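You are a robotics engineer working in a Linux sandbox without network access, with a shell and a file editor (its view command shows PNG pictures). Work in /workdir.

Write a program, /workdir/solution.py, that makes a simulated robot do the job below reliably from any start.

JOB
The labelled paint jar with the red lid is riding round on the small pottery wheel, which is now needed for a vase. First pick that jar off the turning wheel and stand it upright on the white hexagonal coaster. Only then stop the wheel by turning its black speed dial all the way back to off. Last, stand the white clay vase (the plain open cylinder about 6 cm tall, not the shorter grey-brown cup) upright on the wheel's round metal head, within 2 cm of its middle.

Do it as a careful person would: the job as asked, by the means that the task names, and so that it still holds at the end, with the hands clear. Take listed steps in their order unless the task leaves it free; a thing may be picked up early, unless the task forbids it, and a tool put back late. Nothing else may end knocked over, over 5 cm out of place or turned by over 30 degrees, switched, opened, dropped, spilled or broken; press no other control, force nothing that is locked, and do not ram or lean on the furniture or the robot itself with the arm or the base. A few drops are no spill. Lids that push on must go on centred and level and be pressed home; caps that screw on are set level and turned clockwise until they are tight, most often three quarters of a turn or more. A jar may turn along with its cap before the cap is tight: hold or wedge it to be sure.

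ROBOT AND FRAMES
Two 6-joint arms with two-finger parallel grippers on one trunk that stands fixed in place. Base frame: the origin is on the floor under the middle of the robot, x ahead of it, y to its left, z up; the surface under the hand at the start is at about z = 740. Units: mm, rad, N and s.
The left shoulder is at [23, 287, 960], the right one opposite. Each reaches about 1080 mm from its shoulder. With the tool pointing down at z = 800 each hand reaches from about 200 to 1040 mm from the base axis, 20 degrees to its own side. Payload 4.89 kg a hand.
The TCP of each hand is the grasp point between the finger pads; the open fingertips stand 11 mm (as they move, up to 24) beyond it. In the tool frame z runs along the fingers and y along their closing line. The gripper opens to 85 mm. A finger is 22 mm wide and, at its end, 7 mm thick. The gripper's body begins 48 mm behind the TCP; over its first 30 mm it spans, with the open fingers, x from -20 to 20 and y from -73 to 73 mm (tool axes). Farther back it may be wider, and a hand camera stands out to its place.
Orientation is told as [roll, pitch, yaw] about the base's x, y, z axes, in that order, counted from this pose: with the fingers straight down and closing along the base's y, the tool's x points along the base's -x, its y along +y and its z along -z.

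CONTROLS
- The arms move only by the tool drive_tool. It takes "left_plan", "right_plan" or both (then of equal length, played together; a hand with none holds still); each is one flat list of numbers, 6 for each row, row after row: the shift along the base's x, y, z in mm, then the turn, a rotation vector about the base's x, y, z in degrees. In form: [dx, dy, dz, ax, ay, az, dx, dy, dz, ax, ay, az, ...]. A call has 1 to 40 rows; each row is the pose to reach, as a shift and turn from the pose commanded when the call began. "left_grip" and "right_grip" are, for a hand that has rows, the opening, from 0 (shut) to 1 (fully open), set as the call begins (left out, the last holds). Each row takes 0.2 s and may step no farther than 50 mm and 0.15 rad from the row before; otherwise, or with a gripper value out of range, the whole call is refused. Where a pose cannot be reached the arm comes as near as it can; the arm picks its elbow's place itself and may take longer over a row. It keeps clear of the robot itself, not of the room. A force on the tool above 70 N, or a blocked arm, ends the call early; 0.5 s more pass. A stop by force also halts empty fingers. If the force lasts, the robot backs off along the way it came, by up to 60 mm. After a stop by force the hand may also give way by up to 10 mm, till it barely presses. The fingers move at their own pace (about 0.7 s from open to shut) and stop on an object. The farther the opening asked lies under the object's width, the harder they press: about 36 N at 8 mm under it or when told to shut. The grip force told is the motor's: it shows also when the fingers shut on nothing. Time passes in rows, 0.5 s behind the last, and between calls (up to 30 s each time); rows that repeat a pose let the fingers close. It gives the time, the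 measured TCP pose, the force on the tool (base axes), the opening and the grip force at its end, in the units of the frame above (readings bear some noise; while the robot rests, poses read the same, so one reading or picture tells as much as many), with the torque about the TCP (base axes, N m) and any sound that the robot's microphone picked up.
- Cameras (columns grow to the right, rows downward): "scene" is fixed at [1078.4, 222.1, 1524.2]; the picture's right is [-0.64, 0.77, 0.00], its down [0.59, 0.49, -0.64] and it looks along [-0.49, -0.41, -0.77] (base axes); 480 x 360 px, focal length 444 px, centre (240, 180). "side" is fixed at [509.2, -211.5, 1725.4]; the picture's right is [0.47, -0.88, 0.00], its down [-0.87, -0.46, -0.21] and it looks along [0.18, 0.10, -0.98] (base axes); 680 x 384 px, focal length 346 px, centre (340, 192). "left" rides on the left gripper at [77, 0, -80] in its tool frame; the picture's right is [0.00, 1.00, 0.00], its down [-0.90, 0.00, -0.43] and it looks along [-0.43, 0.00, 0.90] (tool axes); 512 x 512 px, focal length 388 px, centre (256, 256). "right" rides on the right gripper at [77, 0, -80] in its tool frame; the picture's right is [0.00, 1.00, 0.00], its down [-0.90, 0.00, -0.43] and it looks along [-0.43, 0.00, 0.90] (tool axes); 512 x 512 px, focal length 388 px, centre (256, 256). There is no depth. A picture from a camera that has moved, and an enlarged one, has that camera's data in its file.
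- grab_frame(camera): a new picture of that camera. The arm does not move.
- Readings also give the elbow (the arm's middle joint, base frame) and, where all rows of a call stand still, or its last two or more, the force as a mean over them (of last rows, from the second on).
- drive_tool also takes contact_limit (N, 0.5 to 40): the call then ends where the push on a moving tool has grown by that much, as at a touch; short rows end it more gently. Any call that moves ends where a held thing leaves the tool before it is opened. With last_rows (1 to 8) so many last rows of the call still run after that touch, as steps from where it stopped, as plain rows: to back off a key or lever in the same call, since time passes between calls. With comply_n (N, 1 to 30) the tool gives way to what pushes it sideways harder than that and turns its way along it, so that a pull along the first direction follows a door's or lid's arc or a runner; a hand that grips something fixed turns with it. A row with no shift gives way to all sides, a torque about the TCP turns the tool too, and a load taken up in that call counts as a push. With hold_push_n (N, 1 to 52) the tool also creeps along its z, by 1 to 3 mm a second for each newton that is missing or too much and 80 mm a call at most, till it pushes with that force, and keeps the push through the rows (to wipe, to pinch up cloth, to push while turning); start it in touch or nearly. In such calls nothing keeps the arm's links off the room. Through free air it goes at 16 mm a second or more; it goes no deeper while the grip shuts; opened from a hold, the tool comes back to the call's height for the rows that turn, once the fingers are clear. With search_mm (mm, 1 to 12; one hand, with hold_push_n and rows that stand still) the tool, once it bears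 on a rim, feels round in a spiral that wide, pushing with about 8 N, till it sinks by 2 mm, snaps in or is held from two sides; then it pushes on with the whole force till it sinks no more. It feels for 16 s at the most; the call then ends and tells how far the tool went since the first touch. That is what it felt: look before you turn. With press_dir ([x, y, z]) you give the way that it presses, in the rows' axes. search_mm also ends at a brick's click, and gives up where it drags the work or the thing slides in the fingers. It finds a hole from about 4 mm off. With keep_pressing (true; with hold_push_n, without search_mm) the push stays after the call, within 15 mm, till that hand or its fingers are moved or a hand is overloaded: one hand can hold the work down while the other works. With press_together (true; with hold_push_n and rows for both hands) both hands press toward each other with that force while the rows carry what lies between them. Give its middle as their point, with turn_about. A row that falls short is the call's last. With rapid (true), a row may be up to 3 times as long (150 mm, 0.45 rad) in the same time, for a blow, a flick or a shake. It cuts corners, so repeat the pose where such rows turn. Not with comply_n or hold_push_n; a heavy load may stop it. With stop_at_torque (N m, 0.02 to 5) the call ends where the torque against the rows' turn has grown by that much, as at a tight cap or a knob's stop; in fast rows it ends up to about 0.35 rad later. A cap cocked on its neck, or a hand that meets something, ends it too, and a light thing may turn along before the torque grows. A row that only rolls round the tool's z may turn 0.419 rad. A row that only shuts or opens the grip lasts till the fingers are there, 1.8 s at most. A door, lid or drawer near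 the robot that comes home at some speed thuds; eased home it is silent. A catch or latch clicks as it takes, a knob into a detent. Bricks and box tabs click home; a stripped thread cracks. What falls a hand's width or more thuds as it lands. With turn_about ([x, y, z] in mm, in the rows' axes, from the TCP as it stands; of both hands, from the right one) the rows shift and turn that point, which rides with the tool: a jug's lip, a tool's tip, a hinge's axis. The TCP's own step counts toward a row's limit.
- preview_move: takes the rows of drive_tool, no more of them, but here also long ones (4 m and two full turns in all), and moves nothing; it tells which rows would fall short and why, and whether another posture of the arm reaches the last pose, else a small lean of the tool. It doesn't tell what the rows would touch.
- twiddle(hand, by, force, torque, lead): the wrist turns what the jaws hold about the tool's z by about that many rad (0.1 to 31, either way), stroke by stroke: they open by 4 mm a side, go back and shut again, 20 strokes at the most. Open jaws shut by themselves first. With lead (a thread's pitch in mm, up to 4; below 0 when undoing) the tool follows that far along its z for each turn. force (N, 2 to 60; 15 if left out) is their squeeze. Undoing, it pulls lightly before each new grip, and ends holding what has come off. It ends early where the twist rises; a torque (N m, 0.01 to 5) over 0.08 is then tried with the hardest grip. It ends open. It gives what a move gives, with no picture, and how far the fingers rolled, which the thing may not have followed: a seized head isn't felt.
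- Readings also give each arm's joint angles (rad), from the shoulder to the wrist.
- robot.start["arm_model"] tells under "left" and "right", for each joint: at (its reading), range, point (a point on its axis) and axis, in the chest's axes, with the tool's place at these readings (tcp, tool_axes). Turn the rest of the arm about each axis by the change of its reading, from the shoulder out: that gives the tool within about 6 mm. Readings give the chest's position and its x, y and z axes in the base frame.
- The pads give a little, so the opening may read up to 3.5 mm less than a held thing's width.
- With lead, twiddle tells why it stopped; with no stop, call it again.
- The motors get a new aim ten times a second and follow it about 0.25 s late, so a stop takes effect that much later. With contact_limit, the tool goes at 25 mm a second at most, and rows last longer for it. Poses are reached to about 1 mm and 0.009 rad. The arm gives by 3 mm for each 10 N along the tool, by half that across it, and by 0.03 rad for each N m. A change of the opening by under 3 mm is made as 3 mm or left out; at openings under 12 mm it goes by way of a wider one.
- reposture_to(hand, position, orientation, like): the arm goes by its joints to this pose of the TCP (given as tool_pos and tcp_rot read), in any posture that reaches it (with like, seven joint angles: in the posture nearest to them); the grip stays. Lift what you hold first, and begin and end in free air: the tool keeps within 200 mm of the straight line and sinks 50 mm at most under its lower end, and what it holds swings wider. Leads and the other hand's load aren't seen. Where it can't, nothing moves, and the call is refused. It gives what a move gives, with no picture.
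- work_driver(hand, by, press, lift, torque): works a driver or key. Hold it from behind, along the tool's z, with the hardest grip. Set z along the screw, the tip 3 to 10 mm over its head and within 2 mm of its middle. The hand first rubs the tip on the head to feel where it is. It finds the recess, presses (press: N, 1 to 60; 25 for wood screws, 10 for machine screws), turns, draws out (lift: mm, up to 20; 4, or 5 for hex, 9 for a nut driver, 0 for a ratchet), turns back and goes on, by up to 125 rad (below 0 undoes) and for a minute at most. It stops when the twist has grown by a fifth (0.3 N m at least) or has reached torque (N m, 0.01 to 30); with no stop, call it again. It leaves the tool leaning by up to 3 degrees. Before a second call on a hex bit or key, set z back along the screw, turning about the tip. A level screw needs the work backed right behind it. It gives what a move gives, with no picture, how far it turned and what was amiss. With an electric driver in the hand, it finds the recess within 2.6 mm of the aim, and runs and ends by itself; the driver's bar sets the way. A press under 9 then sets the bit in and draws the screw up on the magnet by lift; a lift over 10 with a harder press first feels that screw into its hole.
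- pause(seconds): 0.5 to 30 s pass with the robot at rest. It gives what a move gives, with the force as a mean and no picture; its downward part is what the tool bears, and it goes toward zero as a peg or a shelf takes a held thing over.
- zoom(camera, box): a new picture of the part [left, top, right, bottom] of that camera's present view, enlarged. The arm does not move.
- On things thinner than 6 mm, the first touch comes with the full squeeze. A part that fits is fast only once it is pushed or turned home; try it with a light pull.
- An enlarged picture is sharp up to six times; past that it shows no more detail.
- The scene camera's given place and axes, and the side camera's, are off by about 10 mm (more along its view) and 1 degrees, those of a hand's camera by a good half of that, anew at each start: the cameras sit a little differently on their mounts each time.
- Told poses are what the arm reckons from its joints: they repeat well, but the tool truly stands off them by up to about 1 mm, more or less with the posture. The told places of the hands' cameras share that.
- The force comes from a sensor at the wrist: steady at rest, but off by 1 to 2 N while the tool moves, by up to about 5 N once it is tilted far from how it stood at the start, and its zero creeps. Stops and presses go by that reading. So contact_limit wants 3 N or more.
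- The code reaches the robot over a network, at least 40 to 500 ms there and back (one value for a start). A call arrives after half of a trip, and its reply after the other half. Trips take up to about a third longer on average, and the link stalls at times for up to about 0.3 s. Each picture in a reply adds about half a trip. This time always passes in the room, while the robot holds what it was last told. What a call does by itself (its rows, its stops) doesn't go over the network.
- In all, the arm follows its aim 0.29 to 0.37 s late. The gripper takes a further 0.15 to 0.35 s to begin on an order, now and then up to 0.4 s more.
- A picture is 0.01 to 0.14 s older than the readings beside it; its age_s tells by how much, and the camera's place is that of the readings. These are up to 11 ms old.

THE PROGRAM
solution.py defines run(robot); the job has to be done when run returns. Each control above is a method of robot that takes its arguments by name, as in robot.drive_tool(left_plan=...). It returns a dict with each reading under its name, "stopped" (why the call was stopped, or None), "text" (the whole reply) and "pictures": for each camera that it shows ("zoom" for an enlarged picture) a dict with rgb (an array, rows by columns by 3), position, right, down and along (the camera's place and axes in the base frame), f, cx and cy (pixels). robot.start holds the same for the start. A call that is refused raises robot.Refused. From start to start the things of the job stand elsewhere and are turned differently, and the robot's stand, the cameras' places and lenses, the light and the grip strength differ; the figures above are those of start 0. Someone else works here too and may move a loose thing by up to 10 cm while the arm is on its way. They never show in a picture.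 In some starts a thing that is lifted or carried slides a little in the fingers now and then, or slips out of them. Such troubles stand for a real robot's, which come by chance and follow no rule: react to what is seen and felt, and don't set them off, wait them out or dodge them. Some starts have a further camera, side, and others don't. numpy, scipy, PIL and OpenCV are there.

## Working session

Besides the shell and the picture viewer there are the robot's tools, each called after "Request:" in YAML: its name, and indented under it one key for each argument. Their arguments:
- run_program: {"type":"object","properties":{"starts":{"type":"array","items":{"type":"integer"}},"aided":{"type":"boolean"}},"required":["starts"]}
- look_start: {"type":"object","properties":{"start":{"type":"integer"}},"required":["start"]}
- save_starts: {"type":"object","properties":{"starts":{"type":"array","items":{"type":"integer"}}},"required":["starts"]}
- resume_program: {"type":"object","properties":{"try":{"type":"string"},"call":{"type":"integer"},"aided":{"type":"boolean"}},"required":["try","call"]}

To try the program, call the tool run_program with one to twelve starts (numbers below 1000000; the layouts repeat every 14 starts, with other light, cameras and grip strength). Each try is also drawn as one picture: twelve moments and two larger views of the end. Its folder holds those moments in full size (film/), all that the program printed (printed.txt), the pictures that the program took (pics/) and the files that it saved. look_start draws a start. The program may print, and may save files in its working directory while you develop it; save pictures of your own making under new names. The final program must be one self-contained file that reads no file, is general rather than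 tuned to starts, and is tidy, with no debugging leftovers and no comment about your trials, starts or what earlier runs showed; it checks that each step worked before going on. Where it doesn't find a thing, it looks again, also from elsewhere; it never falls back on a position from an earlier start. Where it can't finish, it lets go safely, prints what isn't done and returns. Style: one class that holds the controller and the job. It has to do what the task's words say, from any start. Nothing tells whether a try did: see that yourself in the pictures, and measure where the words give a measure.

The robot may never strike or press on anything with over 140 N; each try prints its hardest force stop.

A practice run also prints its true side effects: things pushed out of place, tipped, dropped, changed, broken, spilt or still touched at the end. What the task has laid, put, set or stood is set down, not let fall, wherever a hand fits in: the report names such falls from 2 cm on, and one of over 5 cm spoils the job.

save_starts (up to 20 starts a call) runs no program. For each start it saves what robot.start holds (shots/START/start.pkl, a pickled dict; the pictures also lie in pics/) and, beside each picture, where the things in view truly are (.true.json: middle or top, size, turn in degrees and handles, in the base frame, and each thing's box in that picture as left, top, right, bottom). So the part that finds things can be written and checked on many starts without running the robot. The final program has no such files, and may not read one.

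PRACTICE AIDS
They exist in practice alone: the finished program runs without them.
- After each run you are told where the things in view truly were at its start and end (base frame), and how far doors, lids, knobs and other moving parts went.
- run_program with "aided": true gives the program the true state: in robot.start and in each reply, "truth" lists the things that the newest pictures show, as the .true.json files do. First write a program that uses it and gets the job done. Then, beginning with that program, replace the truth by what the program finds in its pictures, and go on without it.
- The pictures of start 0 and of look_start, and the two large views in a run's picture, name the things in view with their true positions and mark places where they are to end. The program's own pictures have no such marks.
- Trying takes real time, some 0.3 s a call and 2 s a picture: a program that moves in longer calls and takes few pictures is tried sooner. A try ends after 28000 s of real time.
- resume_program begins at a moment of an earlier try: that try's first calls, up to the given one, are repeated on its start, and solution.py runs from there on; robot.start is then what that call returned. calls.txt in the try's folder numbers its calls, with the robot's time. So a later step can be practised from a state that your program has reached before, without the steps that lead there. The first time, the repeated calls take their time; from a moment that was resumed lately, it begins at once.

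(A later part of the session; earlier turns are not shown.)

```bash
cd /workdir; sed -n 420,1000p dev/final.py
```

```text
        return self.read(view, self.project(view, points))

    def silhouette(self, view, name, tops, axis, swell):
        """The colours along the top, the foot and the flanks of the jar or the vase."""
        length, sight = PROFILE[name][0][-1], view["place"] - tops
        above, beside = (sight @ axis)[:, None], np.linalg.norm(np.cross(sight, axis), axis=1, keepdims=True)
        arc, ones, depths = np.linspace(-60, 60, 6), np.ones(6), np.array([3, 10, 27, 36, 45, 54])
        flank = np.degrees(np.arccos(np.minimum(RADIUS[name] / beside, 1))) * ones
        angles = np.hstack([arc + 180 * (above > 0), arc + 180 * (above < -length), flank, -flank])
        depths = np.r_[-swell * ones, (length + swell) * ones, depths, depths]
        return self.read(view, self.project(view, self.surface(view, name, tops, axis, angles, depths, swell)))

    def score_held_jar(self, view, tops):
        lid, gap, collar, neck, foot, below = (redness(self.ring(view, "jar", tops, UP, depth))
                                               for depth in (11.6, 14, 16.3, 19.2, 56.3, 59.8))
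        return self.vote(np.hstack([(lid - gap) / 0.3, (collar - np.maximum(gap, neck)) / 0.3, (foot - below) / 0.15]))

    def score_lying(self, view, name, tops, axis, margin):
        inner, outer = (self.silhouette(view, name, tops, axis, swell) for swell in (-margin, margin))
        if name == "vase":
            side = np.hstack([self.ring(view, name, tops, axis, depth) for depth in (6, 31, 56)])
            return self.vote((inner - outer)[..., 2] / 0.15) * whiteness(side)
        upper, lower, neck = (redness(self.ring(view, name, tops, axis, depth)) for depth in (3, 10, 21))
        lid = self.vote(np.hstack([upper, lower, np.minimum(upper, lower) - neck]) / 0.2)
        return (lid + self.vote(np.abs(inner - outer).max(-1) / 0.2 - 0.3)) / 2

    def front(self, point):
        return heading(bearing(point - self.places["wheel"]))

    def search(self, view, name, cells, count=1):
        """The best matches for a thing among the cells, as (score, place)."""
        score = getattr(self, "score_" + name)
        pixels = self.project(view, cells)
        cells = cells[((pixels > 0) & (pixels < view["colours"].shape[1::-1])).all(1)]
        if not len(cells):
            return [(0.0, None)]
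        scores = np.concatenate([score(view, part, 3.2) for part in np.array_split(cells, len(cells) // 4000 + 1)])
        matches = []
        for _ in range(count):
            peak = cells[scores.argmax()]
            scores[apart(cells, peak) < 35] = -1
            near = grid(peak, 4.5, 0.5)
            rough, sharp = score(view, near, 3.2), score(view, near, 1.5)
            both = rough + sharp
            matches.append((rough.max(), near[both > both.max() - 0.03].mean(0)))
        return sorted(matches, key=lambda match: -match[0])

    def pointer_angle(self, view, dial):
        """The bearing of the white line on the dial's bar, and how clearly it shows."""
        angles = np.arange(0, 360, 1.0)
        line = np.linspace(5, 12, 8)[:, None, None] * heading(angles)
        centres = grid(at_height(dial, DIAL_BAR_TOP), 1.5, 0.5)
        middle, left, right = (self.sample(view, centres, (line + side * heading(angles + 90)).reshape(-1, 3))[..., 1]
                               for side in (0, 2.2, -2.2))
        contrast = np.nan_to_num(middle - np.maximum(left, right)).reshape(len(centres), len(line), -1).mean(1)
        weights = np.maximum(contrast - 0.85 * contrast.max(), 0).sum(0)
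        return bearing(weights @ heading(angles)), contrast.max()

    # ---- Finding things ----

    def levelled(self, name, points):
        """The points at the height that the thing's top has if it stands there."""
        heights = np.full(points.shape[:-1], TOP.get(name, BENCH))
        for support in ("coaster", "wheel"):
            if name in HEIGHT and support in self.places:
                heights[apart(points, self.places[support]) < RADIUS[support] - 4] = TOP[support]
        return points + (heights + HEIGHT.get(name, 0) - points[..., 2])[..., None] * UP

    def viewpoint(self, hand, point, height, azimuth=None, least_slant=12, radius=np.inf):
        """The cost, the hand and a pose at this height that looks at the point as steeply as the reach allows."""
        aim = 8 if self.held else 18
        tilts = [self.pose(hand)[4]] if self.held else np.arange(least_slant - aim, 50, 3)
        azimuth = self.outward(hand, point) if azimuth is None else azimuth
        poses = combinations([0], [0], [0], azimuth + np.arange(-90, 91, 10), tilts)
        axes = tool_axes(poses)
        lens, sight = axes @ LENS_PLACE, axes @ [-np.sin(np.radians(aim)), 0, np.cos(np.radians(aim))]
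        poses[:, :3] = point - lens - sight * ((point[2] - height - lens[:, 2]) / sight[:, 2])[:, None]
        cost = poses[:, 4] + 0.4 * np.abs(poses[:, 3] - azimuth) + (0 if hand == self.hand else 15)
        twist = np.abs(poses[:, 3] - self.outward(hand, point))
        cost[(self.slack(hand, poses) < 15) | (twist > 100) | (np.hypot(*poses[:, :2].T) > radius)] = np.inf
        return cost.min(), hand, poses[cost.argmin()]

    def look_at(self, point, height, **wishes):
        """Aim a hand's camera at the point; gives its view, or None if no hand gets there."""
        hands = [self.hand] if self.held else HANDS
        cost, hand, pose = min((self.viewpoint(hand, point, height, **wishes) for hand in hands), key=lambda v: v[0])
        if np.isinf(cost):
            return None
        self.use(hand)
        self.travel(hand, pose, opening=None if self.held else FULL_OPENING)
        return self.take_view(hand)

    def spot(self, view, name, point, half=130):
        """Note the thing's place if the view clearly shows it near the point."""
        if view is None:
            return False
        score, place = self.search(view, name, self.levelled(name, grid(point, half, 3.0)))[0]
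        if score > SURE[name]:
            self.places[name] = place
        return score > SURE[name]

    def hints(self, name):
        """Rough places for a thing in the wide views, best first. The wheel gives itself away by the red lid."""
        cells = self.levelled(name, grid(np.array([700.0, 100.0, 0.0]), 700, 3.0))
        if name == "wheel":
            name, cells = "jar", cells + HEIGHT["jar"] * UP
        matches = [match for view in self.overviews for match in self.search(view, name, cells, count=3)]
        return [place for score, place in sorted(matches, key=lambda match: -match[0])[:6] if score > 0.45]

    def where_to_look(self, name):
        """The last known place, the hints, new hints with the arms out of the way, then the bench piece by piece."""
        if name in self.places:
            yield self.places[name]
        else:
            yield from self.hints(name)
        if not self.held:
            self.park(self.hand or "left")
        self.overviews = [self.take_view(camera) for camera in self.wood if camera not in HANDS]
        yield from self.hints(name)
        for x, side in ((400, 1), (620, -1), (840, 1), (1060, -1)):
            yield from (np.array([x, y, 0.0]) for y in np.arange(-400, 701, 220)[::side])

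    def find(self, name):
        """Look for a thing from high up until a hand's camera shows it."""
        tried = []
        for point in self.where_to_look(name):
            if all(apart(point, other) > 60 for other in tried):
                tried.append(point)
                view = self.look_at(self.levelled(name, point), SURVEY_HEIGHT, radius=SURVEY_RADIUS)
                if self.spot(view, name, point, 170):
                    return view
        raise Unfinished(f"the {name} was not found")

    def inspect(self, name):
        """Measure a thing's place from close above it, or search for it if it has gone; gives the view."""
        place = self.places[name]
        view = self.look_at(place, max(place[2] + 120, CROSSING_HEIGHT))
        return view if self.spot(view, name, place) else self.find(name)

    def read_dial(self):
        """Measure the dial's place; gives how far it has to turn, anticlockwise from above, to be off."""
        wheel, known = self.places["wheel"], self.places.get("dial")
        toward = bearing(wheel - known) if known is not None else np.mean([self.outward(hand, wheel) for hand in HANDS])
        cells = grid(at_height(wheel, TOP["dial"]), 120, 2.0)
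        cells = cells[np.abs(apart(cells, wheel) - DIAL_DISTANCE) < 8]
        for azimuth in toward + np.array([0, -35, 35, -70, 70]):
            point = at_height(wheel - 90 * heading(azimuth), TOP["dial"])
            view = self.look_at(point, CROSSING_HEIGHT + 20, azimuth=azimuth, least_slant=25)
            score, dial = self.search(view, "dial", cells)[0] if view else (0, None)
            if score > SURE["dial"]:
                close = self.take_close_view(self.hand, view, dial, 40)
                dial = self.search(close, "dial", grid(dial, 4, 1.0))[0][1]
                angle, clarity = self.pointer_angle(close, dial)
                if clarity > 0.3:
                    self.places["dial"] = dial
                    return wrap(bearing(wheel - dial) + DIAL_OFF - angle)
        raise Unfinished("the dial was not found")

    def free_spot(self, name, source, target):
        """A bare piece of bench in front of the wheel by way of which a thing can get from source to target."""
        wheel = self.places["wheel"]
        front = self.front(self.places["dial"])
        spots = wheel + combinations([260, 320], np.arange(-240, 241, 60)) @ np.array([front, np.cross(UP, front)])
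        spots[:, 2] = BENCH + HEIGHT[name]
        others = [place for other, place in self.places.items() if other != name]
        spots = [spot for spot in spots if min(apart(spot, place) for place in others) > 120]
        costs = [self.plan(name, source, spot)[0] + self.plan(name, spot, target)[0] for spot in spots]
        for cost, spot in sorted(zip(costs, spots), key=lambda choice: choice[0]):
            view = self.look_at(spot, SURVEY_HEIGHT) if np.isfinite(cost) else None
            if view:
                patch = self.sample(view, grid(at_height(spot, BENCH), 50, 4.0), 0)[:, 0]
                odd = ~(np.abs(patch[:, 2] - patch[:, 0]) < 0.15) | (np.abs(patch[:, 1] - np.median(patch[:, 1])) > 0.35)
                if odd.mean() < 0.03 and np.median(patch[:, 1]) > -0.5:
                    return spot
        raise Unfinished(f"no hand can bring the {name} to its place")

    # ---- Picking up and setting down ----

    def grip_pose(self, hand, name, place, tilt):
        """The cost of the best pose with this tilt that holds a thing whose top is at the place, and that pose."""
        azimuths = self.outward(hand, place) + np.arange(-95, 96, 5)
        poses = combinations(*(place - GRIP_DEPTH[name] * UP)[:, None], azimuths, [tilt])
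        stages = [poses, shifted(poses, up=30), shifted(poses, back=HOVER["back"]), shifted(poses, **HOVER)]
        cost = self.strain(hand, stages, FULL_OPENING, but=name)
        return cost.min(), poses[cost.argmin()]

    def plan(self, name, source, target):
        """The cost, the hand and the pose to take a thing in so that the same grip can set it down at the target."""
        choices = []
        for hand in HANDS:
            for tilt in np.arange(LEAST_TILT[name], 56, 2.5):
                (taking, pose), (setting, _) = (self.grip_pose(hand, name, place, tilt) for place in (source, target))
                choices.append((taking + setting, hand, pose))
        return min(choices, key=lambda choice: choice[0])

    def holds(self, name):
        return abs(self.opening(self.hand) - 2 * RADIUS[name] + 2) < 7

    def let_go(self):
        """Open the fingers, gently at first, and draw the hand back and up."""
        for opening in (self.opening(self.hand) + 10, FULL_OPENING):
            self.set_opening(self.hand, opening)
        self.held = None
        pose = self.pose(self.hand)
        self.move(self.hand, [shifted(pose, back=10, up=40), shifted(pose, **HOVER)], step=20)

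    def pick(self, name, hand, pose):
        """Take a last look from just above the thing, then grip and lift it."""
        circling = name == "jar" and self.places[name][2] > TOP["wheel"]
        landmark = "wheel" if circling else name
        expected = self.places[landmark]
        self.use(hand)
        if not self.travel(hand, shifted(pose, **HOVER), opening=FULL_OPENING):
            return False
        if not self.spot(self.take_view(hand), landmark, expected) or apart(self.places[landmark], expected) > 12:
            return False
        pose[:2] = (self.places[landmark][:2] + expected[:2]) / 2 if circling else self.places[landmark][:2]
        way = [shifted(pose, back=HOVER["back"]) if circling else shifted(pose, up=40), pose]
        if self.move(hand, way, step=5, contact_limit=8):
            self.move(hand, [shifted(pose, **HOVER)], step=10)
            return False
        if circling:
            for opening in FULL_OPENING - 3.3 * np.arange(1, 5):
                self.set_opening(hand, opening, rows=4)
        self.set_opening(hand, 0, rows=3)
        if self.holds(name):
            self.held = name
            self.move(hand, [shifted(self.pose(hand), up=30)], step=10)
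        if not self.holds(name):
            self.let_go()
        return bool(self.held)

    def seat(self, view):
        """Measure where the held jar's top is; gives how far that lies ahead of the TCP and above it."""
        pose = self.pose(self.hand)
        axes = np.array([heading(pose[3]), UP])
        offsets = combinations(np.arange(-30, 31, 1.0), GRIP_DEPTH["jar"] + np.arange(-42, 9, 0.5))
        scores = self.score_held_jar(view, pose[:3] + offsets @ axes)
        seen = scores.max() > SURE["held jar"]
        offset = offsets[scores > scores.max() - 0.04].mean(0) if seen else np.array([0.0, GRIP_DEPTH["jar"]])
        self.places["jar"] = pose[:3] + offset @ axes
        return offset

    def hover(self, name, target, near):
        """Bring the held thing over the target; gives the pose that stands it there, or None if out of reach."""
        cost, pose = self.grip_pose(self.hand, name, target, self.pose(self.hand)[4])
        if np.isinf(cost):
            return None
        if near:
            self.move(self.hand, [shifted(pose, up=30)], step=10)
        else:
            self.travel(self.hand, shifted(pose, up=70 if name == "jar" else 45))
        return pose

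    def set_down(self, name, target):
        """Carry the held thing over, check that the coaster is still there, lower it until it touches and let go."""
        hand, source = self.hand, self.places[name]
        for _ in range(TRIES):
            near = np.linalg.norm(target - source) < 80
            pose = self.hover(name, target, near)
            if pose is None:
                target = source
                continue
            if name == "jar" and self.holds(name):
                view = self.take_view(hand)
                ahead, above = self.seat(view)
                pose = shifted(pose, back=ahead, up=GRIP_DEPTH[name] - above)
                if not near and apart(target, self.places["coaster"]) < 10:
                    if not self.spot(self.without(view, name), "coaster", target):
                        self.find("coaster")
                    if apart(target, self.places["coaster"]) > 5:
                        target = self.places["coaster"] + HEIGHT[name] * UP
                        continue
            if self.holds(name) and not self.move(hand, [shifted(pose, up=25), shifted(pose, up=12)], step=5, contact_limit=6):
                self.move(hand, [shifted(pose, up=-45)], step=1.6, contact_limit=4)
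            break
        if self.holds(name):
            self.astray = None
        self.places[name] = self.levelled(name, self.pose(hand)[:3])
        self.let_go()

    def transfer(self, name, support, tolerance):
        """Stand a thing on the middle of its support, again if need be, until a picture shows it there."""
        for _ in range(TRIES):
            source, target = self.places[name], self.places[support] + HEIGHT[name] * UP
            if source[2] > TOP["wheel"] and name == "jar":
                source = at_height(self.places["wheel"], source[2])
            if np.isinf(self.plan(name, source, target)[0]):
                target = self.free_spot(name, source, target)
            _, hand, pose = self.plan(name, source, target)
            if self.pick(name, hand, pose):
                self.set_down(name, target)
            view = self.inspect(name)
            self.spot(self.without(view, name), support, self.places[support])
            if apart(self.places[name], self.places[support]) < tolerance:
                return
        raise Unfinished(f"the {name} is not on the middle of the {support}")

    # ---- The dial ----

    def dial_poses(self, azimuths, tilts):
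        """Poses with the fingertips astride the dial's bar, leaning away from the wheel's pan."""
        poses = combinations(*self.places["dial"][:, None], azimuths, tilts)
        axes = tool_axes(poses)
        poses[:, :3] += (3.5 - 11 * axes[:, 2, :1]) * UP - self.fingertip(8) * axes[..., 2]
        return shifted(poses, back=5)

    def turn_dial(self, turn):
        off = bearing(self.places["wheel"] - self.places["dial"]) + DIAL_OFF
        tilts = np.arange(25, 56, 2.5)
        stages = [self.dial_poses([azimuth], tilts) for azimuth in np.linspace(off - turn, off, 5)]
        stages.append(shifted(stages[0], back=30, up=40))
        costs = np.array([self.strain(hand, stages, 12, but="dial") for hand in HANDS])
        if np.isinf(costs.min()):
            raise Unfinished("no hand can turn the dial")
        side, choice = np.unravel_index(costs.argmin(), costs.shape)
        hand = HANDS[side]
        self.use(hand)
        if self.travel(hand, stages[-1][choice], opening=24):
            if not self.move(hand, [stages[0][choice]], step=4, contact_limit=6):
                self.set_opening(hand, 0, rows=3)
                azimuths = np.r_[np.arange(off - turn, off - 10, 4), np.arange(off - min(turn, 8), off + 3, 1.5)]
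                self.follow(hand, self.dial_poses(azimuths, [tilts[choice]]), stop_at_torque=0.3)
                self.set_opening(hand, 15)
            self.move(hand, [shifted(self.pose(hand), back=35, up=35)], step=10)

    def stop_wheel(self):
        for _ in range(TRIES):
            turn = self.read_dial()
            if turn < 4:
                return
            self.turn_dial(turn)
        raise Unfinished("the dial is not at off")

    # ---- The job ----

    def run(self):
        for name in ("vase", "coaster", "wheel"):
            self.find(name)
        self.read_dial()
        self.inspect("wheel")
        self.places["jar"] = self.places["wheel"] + HEIGHT["jar"] * UP
        self.transfer("jar", "coaster", 10)
        self.stop_wheel()
        self.transfer("vase", "wheel", 12)
        self.park(self.hand)


def run(robot):
    WheelJob(robot).run()
```

```bash
cd /workdir; cat dev/tail.py; cat dev/build.sh; cat dev/show.sh; cat dev/ev.py; cat dev/patch.py; cat dev/t_ly.py; cat dev/t_mouth.py; cat dev/vu.py
```

```text
# ================= dev wrapper =================
import pickle, time, traceback, builtins
LOG=open('log.txt','w')
def print(*a):
    builtins.print(*a,file=LOG,flush=True)
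    if str(a[0]).startswith(('RESULT','Traceback','Not done')): builtins.print(*a)
np.set_printoptions(suppress=True, precision=1, linewidth=200)
NAMES={'jar':'red paint jar','vase':'dry clay vase','coaster':'hexagonal clay coaster','dial':'wheel speed dial','wheel':'top of the wheel head'}
class Spy:
    def __init__(s,robot):
        s._r=robot; s.start=robot.start; s.Refused=robot.Refused; s.truth={}; s.n=0; s.note(robot.start)
    def note(s,o):
        for t in o.get('truth') or []:
            old=s.truth.get(t['name']); s.truth[t['name']]=t
            if old and t['name'] not in ('wheel head','red paint jar lid') and ('centre' in t or 'top' in t):
                a,b=(np.array(x.get('centre') or x.get('top')) for x in (old,t))
                W=s.truth.get('top of the wheel head')
                if t['name']=='red paint jar' and W and abs(b[2]-872)<2 and t.get('tilt',0)<2:
                    ra,rb=(apart(x,np.array(W['top'])) for x in (a,b))
                    if abs(ra-rb)>1.5 or rb<13: print(f'      TRUTH orbit {rb:.1f}')
                elif np.linalg.norm(a-b)>3 or abs(old.get('tilt',0)-t.get('tilt',0))>2 or abs(old.get('now',0)-t.get('now',0))>0.5:
                    print('      TRUTH',t['name'],b,'tilt',t.get('tilt'),'now',t.get('now'))
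    def __getattr__(s,k):
        def call(**kw):
            o=getattr(s._r,k)(**kw); s.n+=1
            if k=='drive_tool':
                h='left' if 'left_plan' in kw else 'right'
                ex={a:round(b,2) for a,b in kw.items() if not a.endswith('plan')}
                R=Rotation.from_euler('xyz',o[h+'_tcp_rot']).as_matrix()@FINGERS_DOWN; az=wrap(bearing(R[:,1])-90); tl=np.degrees(np.arctan2(R[:,2]@heading(az),-R[2,2]))
                print(f"  #{s.n} t={o['time_s']:.1f} {h[0]} rows={len(kw[h+'_plan'])//6} {ex} ->",np.r_[o[h+'_tool_pos'],az,tl],'F',np.array(o[h+'_ft_force']),'T',[round(x,2) for x in o[h+'_torque']],'open',o[h+'_opening'],o[h+'_grip_force'],(o['stopped'] or '').split(';')[0],' '.join(l for l in o['text'].split('\n') if 'sound' in l.lower() or 'heard' in l.lower()))
            else: print(f'  #{s.n}',k,kw)
            s.note(o); return o
        return call
class Dev(WheelJob):
    saved=[]
    def true(self,name):
        t=self.robot.truth.get(NAMES[name]); return None if t is None else np.array(t.get('centre') or t.get('top'))
    def __init__(self,robot):
        self.saved=[]; super().__init__(robot)
    def make_view(self,camera,picture):
        v=super().make_view(camera,picture); v['id']=len(self.saved)
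        self.saved.append(dict(camera=camera,jpg=cv2.imencode('.png',picture['rgb'])[1],wood=self.wood[camera],searches=[],n=self.robot.n,held=getattr(self,'held',None),pose=self.pose(camera) if camera in HANDS else None,truth=dict(self.robot.truth),**{k:v[k] for k in('f','centre','place','axes')}))
        return v
    def search(self,view,name,cells,count=1):
        m=super().search(view,name,cells,max(count,2)); t=self.true(name)
        self.saved[view['id']]['searches'].append((name,cells.mean(0),np.ptp(cells[:,0])/2,m,t))
        print('    search',name,'z',round(m[0][1][2]) if m[0][1] is not None else 0,[(round(float(a),2),None if b is None else b[:2].round(1).tolist()) for a,b in m],'err',None if t is None or m[0][1] is None else (m[0][1]-t)[:2])
        return m[:count]
    def seat(self,view):
        r=super().seat(view); t=self.true(self.held); p=self.pose(self.hand)
        print('    seat',r,'err',None if t is None else np.array([heading(p[3]),UP])@(self.places[self.held]-t-[0,0,33.4 if self.held=='jar' else 31.5])); return r
    def pointer_angle(self,view,dial):
        a,c=super().pointer_angle(view,dial); print(f"    pointer to turn {wrap(bearing(self.places['wheel']-dial)+60-a):.1f} clarity {c:.2f}"); return a,c
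    def calibrate(self,hand,picture):
        q=self.mounts[hand][2]; super().calibrate(hand,picture)
        if q!=self.mounts[hand][2]: print('    mount',hand,self.mounts[hand][0]-LENS_PLACE,round(self.mounts[hand][2],2))
def traced(name):
    def f(self,*a,**k):
        print(name,*[x for x in a if not isinstance(x,dict)]); r=getattr(WheelJob,name)(self,*a,**k)
        if r is not None and not isinstance(r,dict): print('  =',name,r)
        return r
    setattr(Dev,name,f)
for _n in ['find','inspect','read_dial','turn_dial','let_go','pick','set_down','move_jar','stop_wheel','move_vase','park','free_spot','transfer','where_is']:
    if hasattr(WheelJob,_n): traced(_n)
def run(robot):
    j=Dev(Spy(robot))
    try: j.run()
    except Unfinished as e: print('Not done',e)
    except Exception: print(traceback.format_exc())
    pickle.dump(j.saved,open('views.pkl','wb'))
#!/bin/sh
cd /workdir/dev; if [ "$1" = final ]; then cp final.py ../solution.py; else cat final.py tail.py $1 > ../solution.py; fi; python -m py_compile ../solution.py && echo built; rm -rf ../__pycache__
#!/bin/sh
# show.sh run-dir [from-pattern] [to-pattern]
grep -v -e "pause {" -e "grab_frame" -e "zoom {" /workdir/runs/$1/log.txt | sed -n "/${2:-.}/,/${3:-ZZZ}/p" | sed -e 's/ T \[[^]]*\]//' -e "s/'//g" -e 's/  */ /g' | cut -c1-${W:-200}
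import sys,re,glob
for pat in sys.argv[1:]:
  for d in sorted(glob.glob(f'/workdir/runs/{pat}'),key=lambda d:int(d.split('start')[1].split('_')[0])):
    out=[];L=open(d+'/log.txt').read().split('\n'); began=False
    for l in L:
        l=re.sub(r' +',' ',l.strip())
        if l.startswith('pick '): out.append('| '+l.split()[1]+l.split()[2][0].upper()+str(round(float(l.replace(']',' ').split()[-1])))); began=True
        elif l.startswith('= pick False'): out.append('FAIL')
        elif l.startswith('seat'): out.append(re.sub(r'\[ ','[',l[5:]).replace(' err ','e'))
        elif 'left the tool' in l: out.append('DROP'+l.split()[0])
        elif 'thud' in l: out.append('THUD')
        elif l.startswith('find') and began: out.append('find:'+l.split()[1])
        elif l.startswith(('free_spot','stand_up','turn_dial')): out.append(l.split()[0])
        elif l.startswith(('Not done','Traceback')): out.append(l)
        elif 'TRUTH hexag' in l: out.append('coaster-moved')
        elif 'stopped in' in l and 'as much as was asked' not in l: out.append('STOP('+l.split('hand):')[-1][:40]+')')
    print(d.split('/')[-1],' '.join(out))
s=open('/workdir/dev/final.py').read()
def rep(a,b):
    global s
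    assert s.count(a)==1,(s.count(a),a)
    s=s.replace(a,b)
def between(a,b,new):
    global s
    assert s.count(a)==1,(s.count(a),a)
    i=s.index(a); j=s.index(b,i+1); s=s[:i]+new+s[j:]
def done(): open('/workdir/dev/final.py','w').write(s)
from vu import *
import time
N={'jar':'red paint jar','vase':'dry clay vase'}
def parts(view,name,tops,axis,margin):
    inner, outer = (J.silhouette(view, name, tops, axis, swell) for swell in (-margin, margin))
    return inner,outer
def score_lying(self, view, name, tops, axis, margin):
    inner, outer = (self.silhouette(view, name, tops, axis, swell) for swell in (-margin, margin))
    if name == "vase":
        step=(inner-outer)
        sides = self.vote(np.maximum(step[..., 2]/0.15,(step[...,2]-step[...,0])/0.06).reshape(-1, 4, 6))
        body = np.hstack([self.ring(view, name, tops, axis, depth) for depth in (6, 31, 56)])
        return (sides.mean(1)+sides.min(1))/2 * whiteness(body)
    upper, lower, neck = (redness(self.ring(view, name, tops, axis, depth)) for depth in (3, 10, 21))
    lid = self.vote(np.hstack([upper, lower, np.minimum(upper, lower) - neck]) / 0.2)
    return (lid + self.vote(np.abs(inner - outer).max(-1) / 0.2 - 0.3)) / 2
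def rough(v,name,point,z,half=170):
    cells=grid(at_height(point,z),half,4.0)
    px=J.project(v,cells); cells=cells[((px>0)&(px<512)).all(1)]
    best=[]
    S=np.array([score_lying(J,v,name,cells+HEIGHT[name]/2*heading(d),heading(d),4.0) for d in np.arange(0,360,15.0)])
    return cells,S
if __name__=='__main__':
  for r in ['012_start14','012_start16','012_start19','012_start24','012_start25']:
    for v in views(r):
        if 'lying' not in v: continue
        name,az,T=v['lying']; c=np.array(T[N[name]]['centre'])
        t0=time.time(); cells,S=rough(v,name,c,BENCH+RADIUS[name]); s=S.max(0); near=apart(cells,c)<20
        if not near.any(): continue
        i=np.where(near,s,-9).argmax(); j=np.where(apart(cells,c)>45,s,-9).argmax()
        if name=='jar': az=bearing(np.array(T['red paint jar lid']['centre'])-c)
        print(r[-2:],name,'tilt',round(v['pose'][4]),'true %.2f'%s[i],(cells[i]-c).round(),'dir %.0f'%wrap(S[:,i].argmax()*15-az),'| false %.2f'%s[j],cells[j][:2],'%.1fs'%(time.time()-t0))
from t_ly import *
def mouth(view,top,axis):
    out = heading(np.arange(0, 360, 20.0))[:, :2] @ np.stack([UP, np.cross(axis, UP)])
    rim, hole = (J.sample(view, grid(top,2,1.0), radius * out) for radius in (20.8, 14))
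    return J.vote((rim - hole).mean(-1) / 0.2-0.3).max()
for r in ['012_start14','012_start16','012_start19','012_start24','012_start25']:
    line=r[-2:]
    for v in views(r):
        if 'lying' not in v or v['lying'][0]!='vase': continue
        name,az,T=v['lying']; c=np.array(T[N[name]]['centre']); ax=heading(az)
        f=(v['place']-c)@ax/np.linalg.norm(v['place']-c); s=np.sign(f)
        line+=' | facing %+.2f mouth %.2f'%(f,mouth(v,c+s*31.5*ax,ax))
    print(line)
from util import *
from final import *
np.set_printoptions(suppress=True,precision=2,linewidth=170)
J=WheelJob.__new__(WheelJob)
def views(run):
    V=pickle.load(open(f'/workdir/runs/{run}/views.pkl','rb'))
    for v in V:
        v['rgb']=cv2.imdecode(v['jpg'],1); v['colours']=WheelJob.log_colours(v)-v['wood']
    return V
def rings(v,base,prof,u=UP,sc=2,gain=1.6):
    im=cv2.resize(np.clip(v['rgb']*gain,0,255).astype(np.uint8),None,fx=sc,fy=sc,interpolation=cv2.INTER_CUBIC)
    a=np.cross(u,[0.3,0.5,0.1]); a/=np.linalg.norm(a); b=np.cross(u,a); t=np.radians(np.arange(0,360,4))[:,None]
    for h,r in prof:
        p=(J.project(v,base+h*u+r*(np.cos(t)*a+np.sin(t)*b))+0.5)*sc-0.5
        for q in p: cv2.circle(im,(int(round(q[0])),int(round(q[1]))),1,(0,255,0),-1)
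    return im
```

```bash
cd /workdir; cat dev/exp24.py; echo ------; cat dev/exp22.py; echo ------; cat dev/t_f1.py; cat dev/util.py; ls shots | wc -l; ls runs | tail -3
```

```text
class Trials(Dev):
    def dial_on(self,hand):
        off = bearing(self.places["wheel"] - self.places["dial"]) + DIAL_OFF
        now=self.robot.truth[NAMES['dial']]['now']
        tilts = np.arange(25, 56, 2.5)
        stages = [self.dial_poses([a], tilts) for a in np.linspace(off, off-60, 5)]
        cost=self.strain(hand, stages+[shifted(stages[0],back=30,up=40)], 12, but="dial"); t=tilts[cost.argmin()]
        p=self.dial_poses([off-now],[t])[0]
        self.travel(hand,shifted(p,back=30,up=40),opening=24); self.move(hand,[p],step=8); self.set_opening(hand,0,rows=3)
        self.follow(hand,self.dial_poses(np.r_[np.arange(off-now,off-61,-5),off-61.5,off-61.5],[t]))
        self.set_opening(hand,15); self.move(hand,[shifted(self.pose(hand),back=35,up=35)],step=15)
    def run(self):
        rng=np.random.default_rng(int(self.robot.start['left_tool_pos'][0]*10))
        self.places['wheel']=W=self.true('wheel').astype(float); self.places['dial']=at_height(self.true('dial'),TOP['dial'])
        self.places['jar']=top=W+HEIGHT['jar']*UP
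        def orbit(): return round(float(apart(self.true('jar'),W)),1)
        for k in range(N):
            n=STEPS[k%len(STEPS)]
            for tilt in (TILT,45,50):
                c,pose,hand=min([(*self.grip_pose(h,'jar',top,tilt),h) for h in HANDS],key=lambda c:c[0])
                if np.isfinite(c): break
            fw,side=heading(pose[3]),heading(pose[3]+90); e=rng.normal(0,.8); goal=pose.copy(); goal[:2]+=(e*side)[:2]
            self.use(hand); self.travel(hand,shifted(pose,**HOVER),opening=85); out=[orbit()]
            self.move(hand,[shifted(goal,back=40),goal],step=5,contact_limit=8); out.append(orbit())
            for opening in FULL_OPENING-3.3*np.arange(1,n+1):
                self.set_opening(hand,opening,rows=4); out.append(orbit())
            self.set_opening(hand,0,rows=3)
            off=self.true('jar')-self.pose(hand)[:3]; op=self.opening(hand); here=self.pose(hand)
            self.move(hand,[shifted(here,up=6)]); t=self.robot.truth[NAMES['jar']]
            print('TRIAL',dict(tilt=tilt,n=n,e=round(float(e),1),orbits=out,x=round(float(off@fw),1),jt=t['tilt'],op=op,z=t['centre'][2],dial=self.robot.truth[NAMES['dial']]['now']))
            if not self.holds('jar') or t['tilt']>15: break
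            here[:2]=(W-off)[:2]; self.move(hand,[shifted(here,up=6),here],step=10); self.set_opening(hand,85); self.move(hand,[shifted(here,up=40,back=10),shifted(here,**HOVER)],step=20)
            if orbit()>10: print('TRIAL reset failed',orbit()); break
            self.turn_dial(self.robot.truth[NAMES['dial']]['now'])
            if self.robot.truth[NAMES['dial']]['now']>2: self.turn_dial(self.robot.truth[NAMES['dial']]['now'])
            self.use(hand); p=pose.copy(); p[:2]=self.true('jar')[:2]
            self.travel(hand,shifted(p,**HOVER),opening=85); self.move(hand,[p],step=15); self.set_opening(hand,0,rows=3)
            off=self.true('jar')-self.pose(hand)[:3]; p[:2]=(W-15.6*fw-off)[:2]
            self.move(hand,[p],step=5); self.let_go(); self.dial_on(hand)
        print('RESULT trials',k+1)
N=16; STEPS=[0]; TILT=42.5
def run(robot):
    j=Trials(Spy(robot))
    try: j.run()
    except Exception as e: print('RESULT',repr(e)); print(' '+traceback.format_exc())
------

class Lay(Dev):
    def run(self):
        rng=np.random.default_rng(int(self.robot.start['left_tool_pos'][0]*10))
        for name in ("vase", "coaster", "wheel"): self.find(name)
        self.read_dial(); self.inspect("wheel"); self.places["jar"]=self.places["wheel"]+HEIGHT["jar"]*UP
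        f=self.front(self.places['dial']); l=np.cross(UP,f); W=self.places['wheel']
        for name in ('jar','vase'):
            src=self.places[name]
            for _ in range(200):
                spot=at_height(W+rng.uniform(190,380)*f+rng.uniform(-170,150)*l,BENCH+RADIUS[name]+12)
                if min(apart(spot,self.places[o]) for o in ('vase','jar') if o!=name)>110 and apart(spot,self.places['coaster'])>60: break
            c,hand,pose=min([(*self.grip_pose(h,name,src,t),h) for h in HANDS for t in (45,50)],key=lambda c:c[0]),None,None
            if np.isinf(c[0]): continue
            hand,pose=c[2],c[1]
            if not self.pick(name,hand,pose): continue
            p=self.pose(hand); az=self.outward(hand,spot)+rng.uniform(-80,80)
            goal=np.r_[spot,az,p[4]-90]
            if self.slack(hand,goal[None])[0]<10: goal[3]=self.outward(hand,spot)+80
            self.travel(hand,np.r_[spot[:2],925,goal[3],p[4]]); self.move(hand,[np.r_[spot[:2],925,goal[3:]],shifted(goal,up=20)])
            self.move(hand,[shifted(goal,up=-20)],step=2,contact_limit=4); self.let_go()
            self.places[name]=at_height(spot,803)
            for k in range(2):
                for kw in (dict(height=960),dict(height=1030),dict(height=930,least_slant=45)):
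                    v=self.look_at(spot+np.r_[rng.uniform(-50,50,2),0]*(len(kw)==1),azimuth=wrap(goal[3]+180*k) if len(kw)>1 else None,**kw)
                    if v is not None: self.saved[v['id']]['lying']=(name,goal[3],dict(self.robot.truth))
def run(robot):
    j=Lay(Spy(robot))
    try: j.run()
    except Exception: print(traceback.format_exc())
    pickle.dump(j.saved,open('views.pkl','wb'))
------
from util import *
from final import *
import time
np.set_printoptions(suppress=True,precision=2,linewidth=170)
class R: pass
def job(s):
    r=R(); r.start=s; return WheelJob(r)
if __name__=='__main__':
    print(LENS_AXES.T)
    import kin
    s,t=truth(0); j=job(s); a=kin.Arm(s,'right')
    for q in [[900,-100,880,20,40],[700,200,800,70,10],[500,-300,1000,-40,-15]]:
        q=np.array(q,float); print(j.slack('right',q),a.ik(q[:3],kin.tool(q[3],q[4]))[1],np.abs(tool_axes(q)-kin.tool(q[3],q[4])).max())
    C=pickle.load(open('cal.pkl','rb')); M={}
    for n in ALL:
        s,t=truth(n); j=job(s)
        for h in HANDS:
            t0=time.time(); j.calibrate(h,s['pictures'][h]); pl,ax,q=j.mounts[h]; M[n,h]=j.mounts[h]
            d=np.linalg.norm(pl-C[n,h][0])
            if q<0.85 or d>0.3: print(n,h,pl-LENS_PLACE,Rotation.from_matrix(LENS_AXES.T@ax).as_rotvec(degrees=True),round(q,2),round(d,2),round(time.time()-t0,2))
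    pickle.dump(M,open('mounts.pkl','wb'))
import pickle, json, glob, numpy as np, cv2
def load(n):
    s=pickle.load(open(f'/workdir/shots/{n}/start.pkl','rb'))
    T={}
    for f in glob.glob(f'/workdir/shots/{n}/pics/*.true.json'):
        for t in json.load(open(f))['things']:
            T[t['name']]=t
    return s,T
def save(name,rgb):
    cv2.imwrite(name,cv2.cvtColor(np.ascontiguousarray(rgb),cv2.COLOR_RGB2BGR))
import os
ALL=sorted(int(d) for d in os.listdir('/workdir/shots'))
def layout_truth():
    L={}
    for n in ALL:
        for k,v in load(n)[1].items(): L.setdefault(n%14,{})[k]=v
    return L
def truth(n,L={}):
    if not L: L.update(layout_truth())
    s,T=load(n); t={**L[n%14],**T}
    W=np.array(t['top of the wheel head']['top']); D=np.array(t['wheel speed dial']['centre']); f=(D-W)[:2]; f/=np.linalg.norm(f); l=np.array([f[1],-f[0]])
    out=dict(wheel=W,dial=D,coaster=np.array(t['hexagonal clay coaster']['centre']),vase=np.array(t['dry clay vase']['centre']),jar=np.array(t['red paint jar']['centre']),
      cup=np.r_[W[:2]+60*f-145*l,774],round=np.r_[W[:2]+150*f-405*l,743])
    return s,out
60
017_start20
017_start25
017_start26
```

View /workdir/start0/pics/000_scene.png

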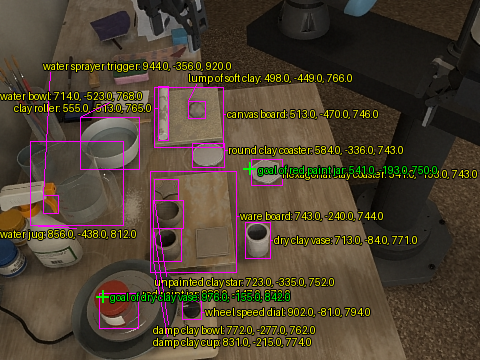

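```bash
cd /workdir; cat dev/exp25.py; cat runs/009_start8/printed.txt | head -40; ls runs/009_start8; cat dev/t_f2.py | head -40; cat dev/t_f4.py
```

```text
class Trials(Dev):
    def dial_on(self,hand):
        off = bearing(self.places["wheel"] - self.places["dial"]) + DIAL_OFF
        now=self.robot.truth[NAMES['dial']]['now']
        tilts = np.arange(25, 56, 2.5)
        stages = [self.dial_poses([a], tilts) for a in np.linspace(off, off-60, 5)]
        cost=self.strain(hand, stages+[shifted(stages[0],back=30,up=40)], 12, but="dial"); t=tilts[cost.argmin()]
        p=self.dial_poses([off-now],[t])[0]
        self.travel(hand,shifted(p,back=30,up=40),opening=24); self.move(hand,[p],step=8); self.set_opening(hand,0,rows=3)
        self.follow(hand,self.dial_poses(np.r_[np.arange(off-now,off-61,-5),off-61.5,off-61.5],[t]))
        self.set_opening(hand,15); self.move(hand,[shifted(self.pose(hand),back=35,up=35)],step=15)
    def run(self):
        rng=np.random.default_rng(int(self.robot.start['left_tool_pos'][0]*10))
        self.places['wheel']=W=self.true('wheel').astype(float); self.places['dial']=at_height(self.true('dial'),TOP['dial'])
        self.places['jar']=top=W+HEIGHT['jar']*UP
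        def orbit(): return round(float(apart(self.true('jar'),W)),1)
        for k in range(N):
            n=STEPS[k%len(STEPS)]
            for tilt in (TILT,45,50):
                c,pose,hand=min([(*self.grip_pose(h,'jar',top,tilt),h) for h in HANDS],key=lambda c:c[0])
                if np.isfinite(c): break
            fw,side=heading(pose[3]),heading(pose[3]+90); e=rng.normal(0,1.3); goal=pose.copy(); goal[:2]+=(e*side)[:2]
            self.use(hand); self.travel(hand,shifted(pose,**HOVER),opening=85); out=[orbit()]
            for opening,far in ((85,44),(79,42)):
                self.move(hand,[shifted(goal,back=far)],step=10); self.set_opening(hand,opening)
                for _ in range(2):
                    self.send(hand,np.outer(np.linspace(0,1,41)[1:],np.r_[(far-18)/2*fw,0,0,0])); out.append(orbit())
                if orbit()>19: break
            self.send(hand,np.outer(np.linspace(0,1,19)[1:],np.r_[18*fw,0,0,0])); out.append(orbit())
            self.set_opening(hand,0,rows=3)
            off=self.true('jar')-self.pose(hand)[:3]; op=self.opening(hand); here=self.pose(hand)
            self.move(hand,[shifted(here,up=6)]); t=self.robot.truth[NAMES['jar']]
            print('TRIAL',dict(tilt=tilt,n=n,e=round(float(e),1),orbits=out,x=round(float(off@fw),1),jt=t['tilt'],op=op,z=t['centre'][2],dial=self.robot.truth[NAMES['dial']]['now']))
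            if not self.holds('jar') or t['tilt']>15: break
            here[:2]=(W-off)[:2]; self.move(hand,[shifted(here,up=6),here],step=10); self.set_opening(hand,85); self.move(hand,[shifted(here,up=40,back=10),shifted(here,**HOVER)],step=20)
            if orbit()>10: print('TRIAL reset failed',orbit()); break
            self.turn_dial(self.robot.truth[NAMES['dial']]['now'])
            if self.robot.truth[NAMES['dial']]['now']>2: self.turn_dial(self.robot.truth[NAMES['dial']]['now'])
            self.use(hand); p=pose.copy(); p[:2]=self.true('jar')[:2]
            self.travel(hand,shifted(p,**HOVER),opening=85); self.move(hand,[p],step=15); self.set_opening(hand,0,rows=3)
            off=self.true('jar')-self.pose(hand)[:3]; p[:2]=(W-18*fw-off)[:2]
            self.move(hand,[p],step=5); self.let_go(); self.dial_on(hand)
        print('RESULT trials',k+1)
N=12; STEPS=[0]; TILT=42.5
def run(robot):
    j=Trials(Spy(robot))
    try: j.run()
    except Exception as e: print('RESULT',repr(e)); print(' '+traceback.format_exc())
calls.txt
film
film.png
log.txt
pics
printed.txt
solution.py
views.pkl
from t_f1 import *
for n in [2,5,10,4]:
    log,st=pickle.load(open(f'/workdir/runs/003_start{n}/log.pkl','rb'))
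    s,t=truth(n); j=job(st)
    for h in HANDS: j.calibrate(h,st['pictures'][h])
    for o in log:
        if 'pose' not in o: continue
        h=o['hand']; j.frame=lambda hand: o['pose']; v=j.make_view(h,o['pictures'][h]); t0=time.time()
        (sw,W),(sw2,_)=j.search(v,'wheel',grid(t['wheel']+[20,10,0],100,3),2); t1=time.time()
        j.places['wheel']=W
        cells=grid(at_height(W,792),120,2); cells=cells[np.abs(apart(cells,W)-105)<8]
        (sd,D),(sd2,_)=j.search(v,'dial',cells,2)
        ang,c=j.pointer_angle(v,D)
        (sj,J),(sj2,_)=j.search(v,'jar',grid(at_height(W,902),100,3),2)
        (sj3,J3),=j.search(v,'jar',grid(at_height(W,803),250,3),1)
        print(n,f"obl {np.degrees(np.arccos(-v['axes'][2,2])):3.0f} wheel {sw:.2f} {sw2:.2f}",(W-t['wheel'])[:2],f'dial {sd:.2f} {sd2:.2f}',(D-t['dial'])[:2],f'ptr {wrap(ang-bearing(t["wheel"]-t["dial"])):.1f} {c:.2f} jar {sj:.2f} {sj2:.2f} r={apart(J,W):.1f} low {sj3:.2f} t={t1-t0:.2f} {time.time()-t1:.2f}')
from t_f1 import *
D=[]
for n in [2,5,10,4]:
    log,st=pickle.load(open(f'/workdir/runs/003_start{n}/log.pkl','rb'))
    s,t=truth(n); j=job(st)
    for h in HANDS: j.calibrate(h,st['pictures'][h])
    for o in [o for o in log if 'pose' in o][:10]:
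        h=o['hand']; j.frame=lambda hand: o['pose']; v=j.make_view(h,o['pictures'][h])
        (sw,W),=j.search(v,'wheel',grid(t['wheel'],30,3))
        D.append([apart(j.search(v,'jar',grid(at_height(W,z),40,3))[0][1],W) for z in (902,903,904,905,906,907)])
D=np.array(D); print(D.mean(0),D.std(0)); print(D[:,3])
```

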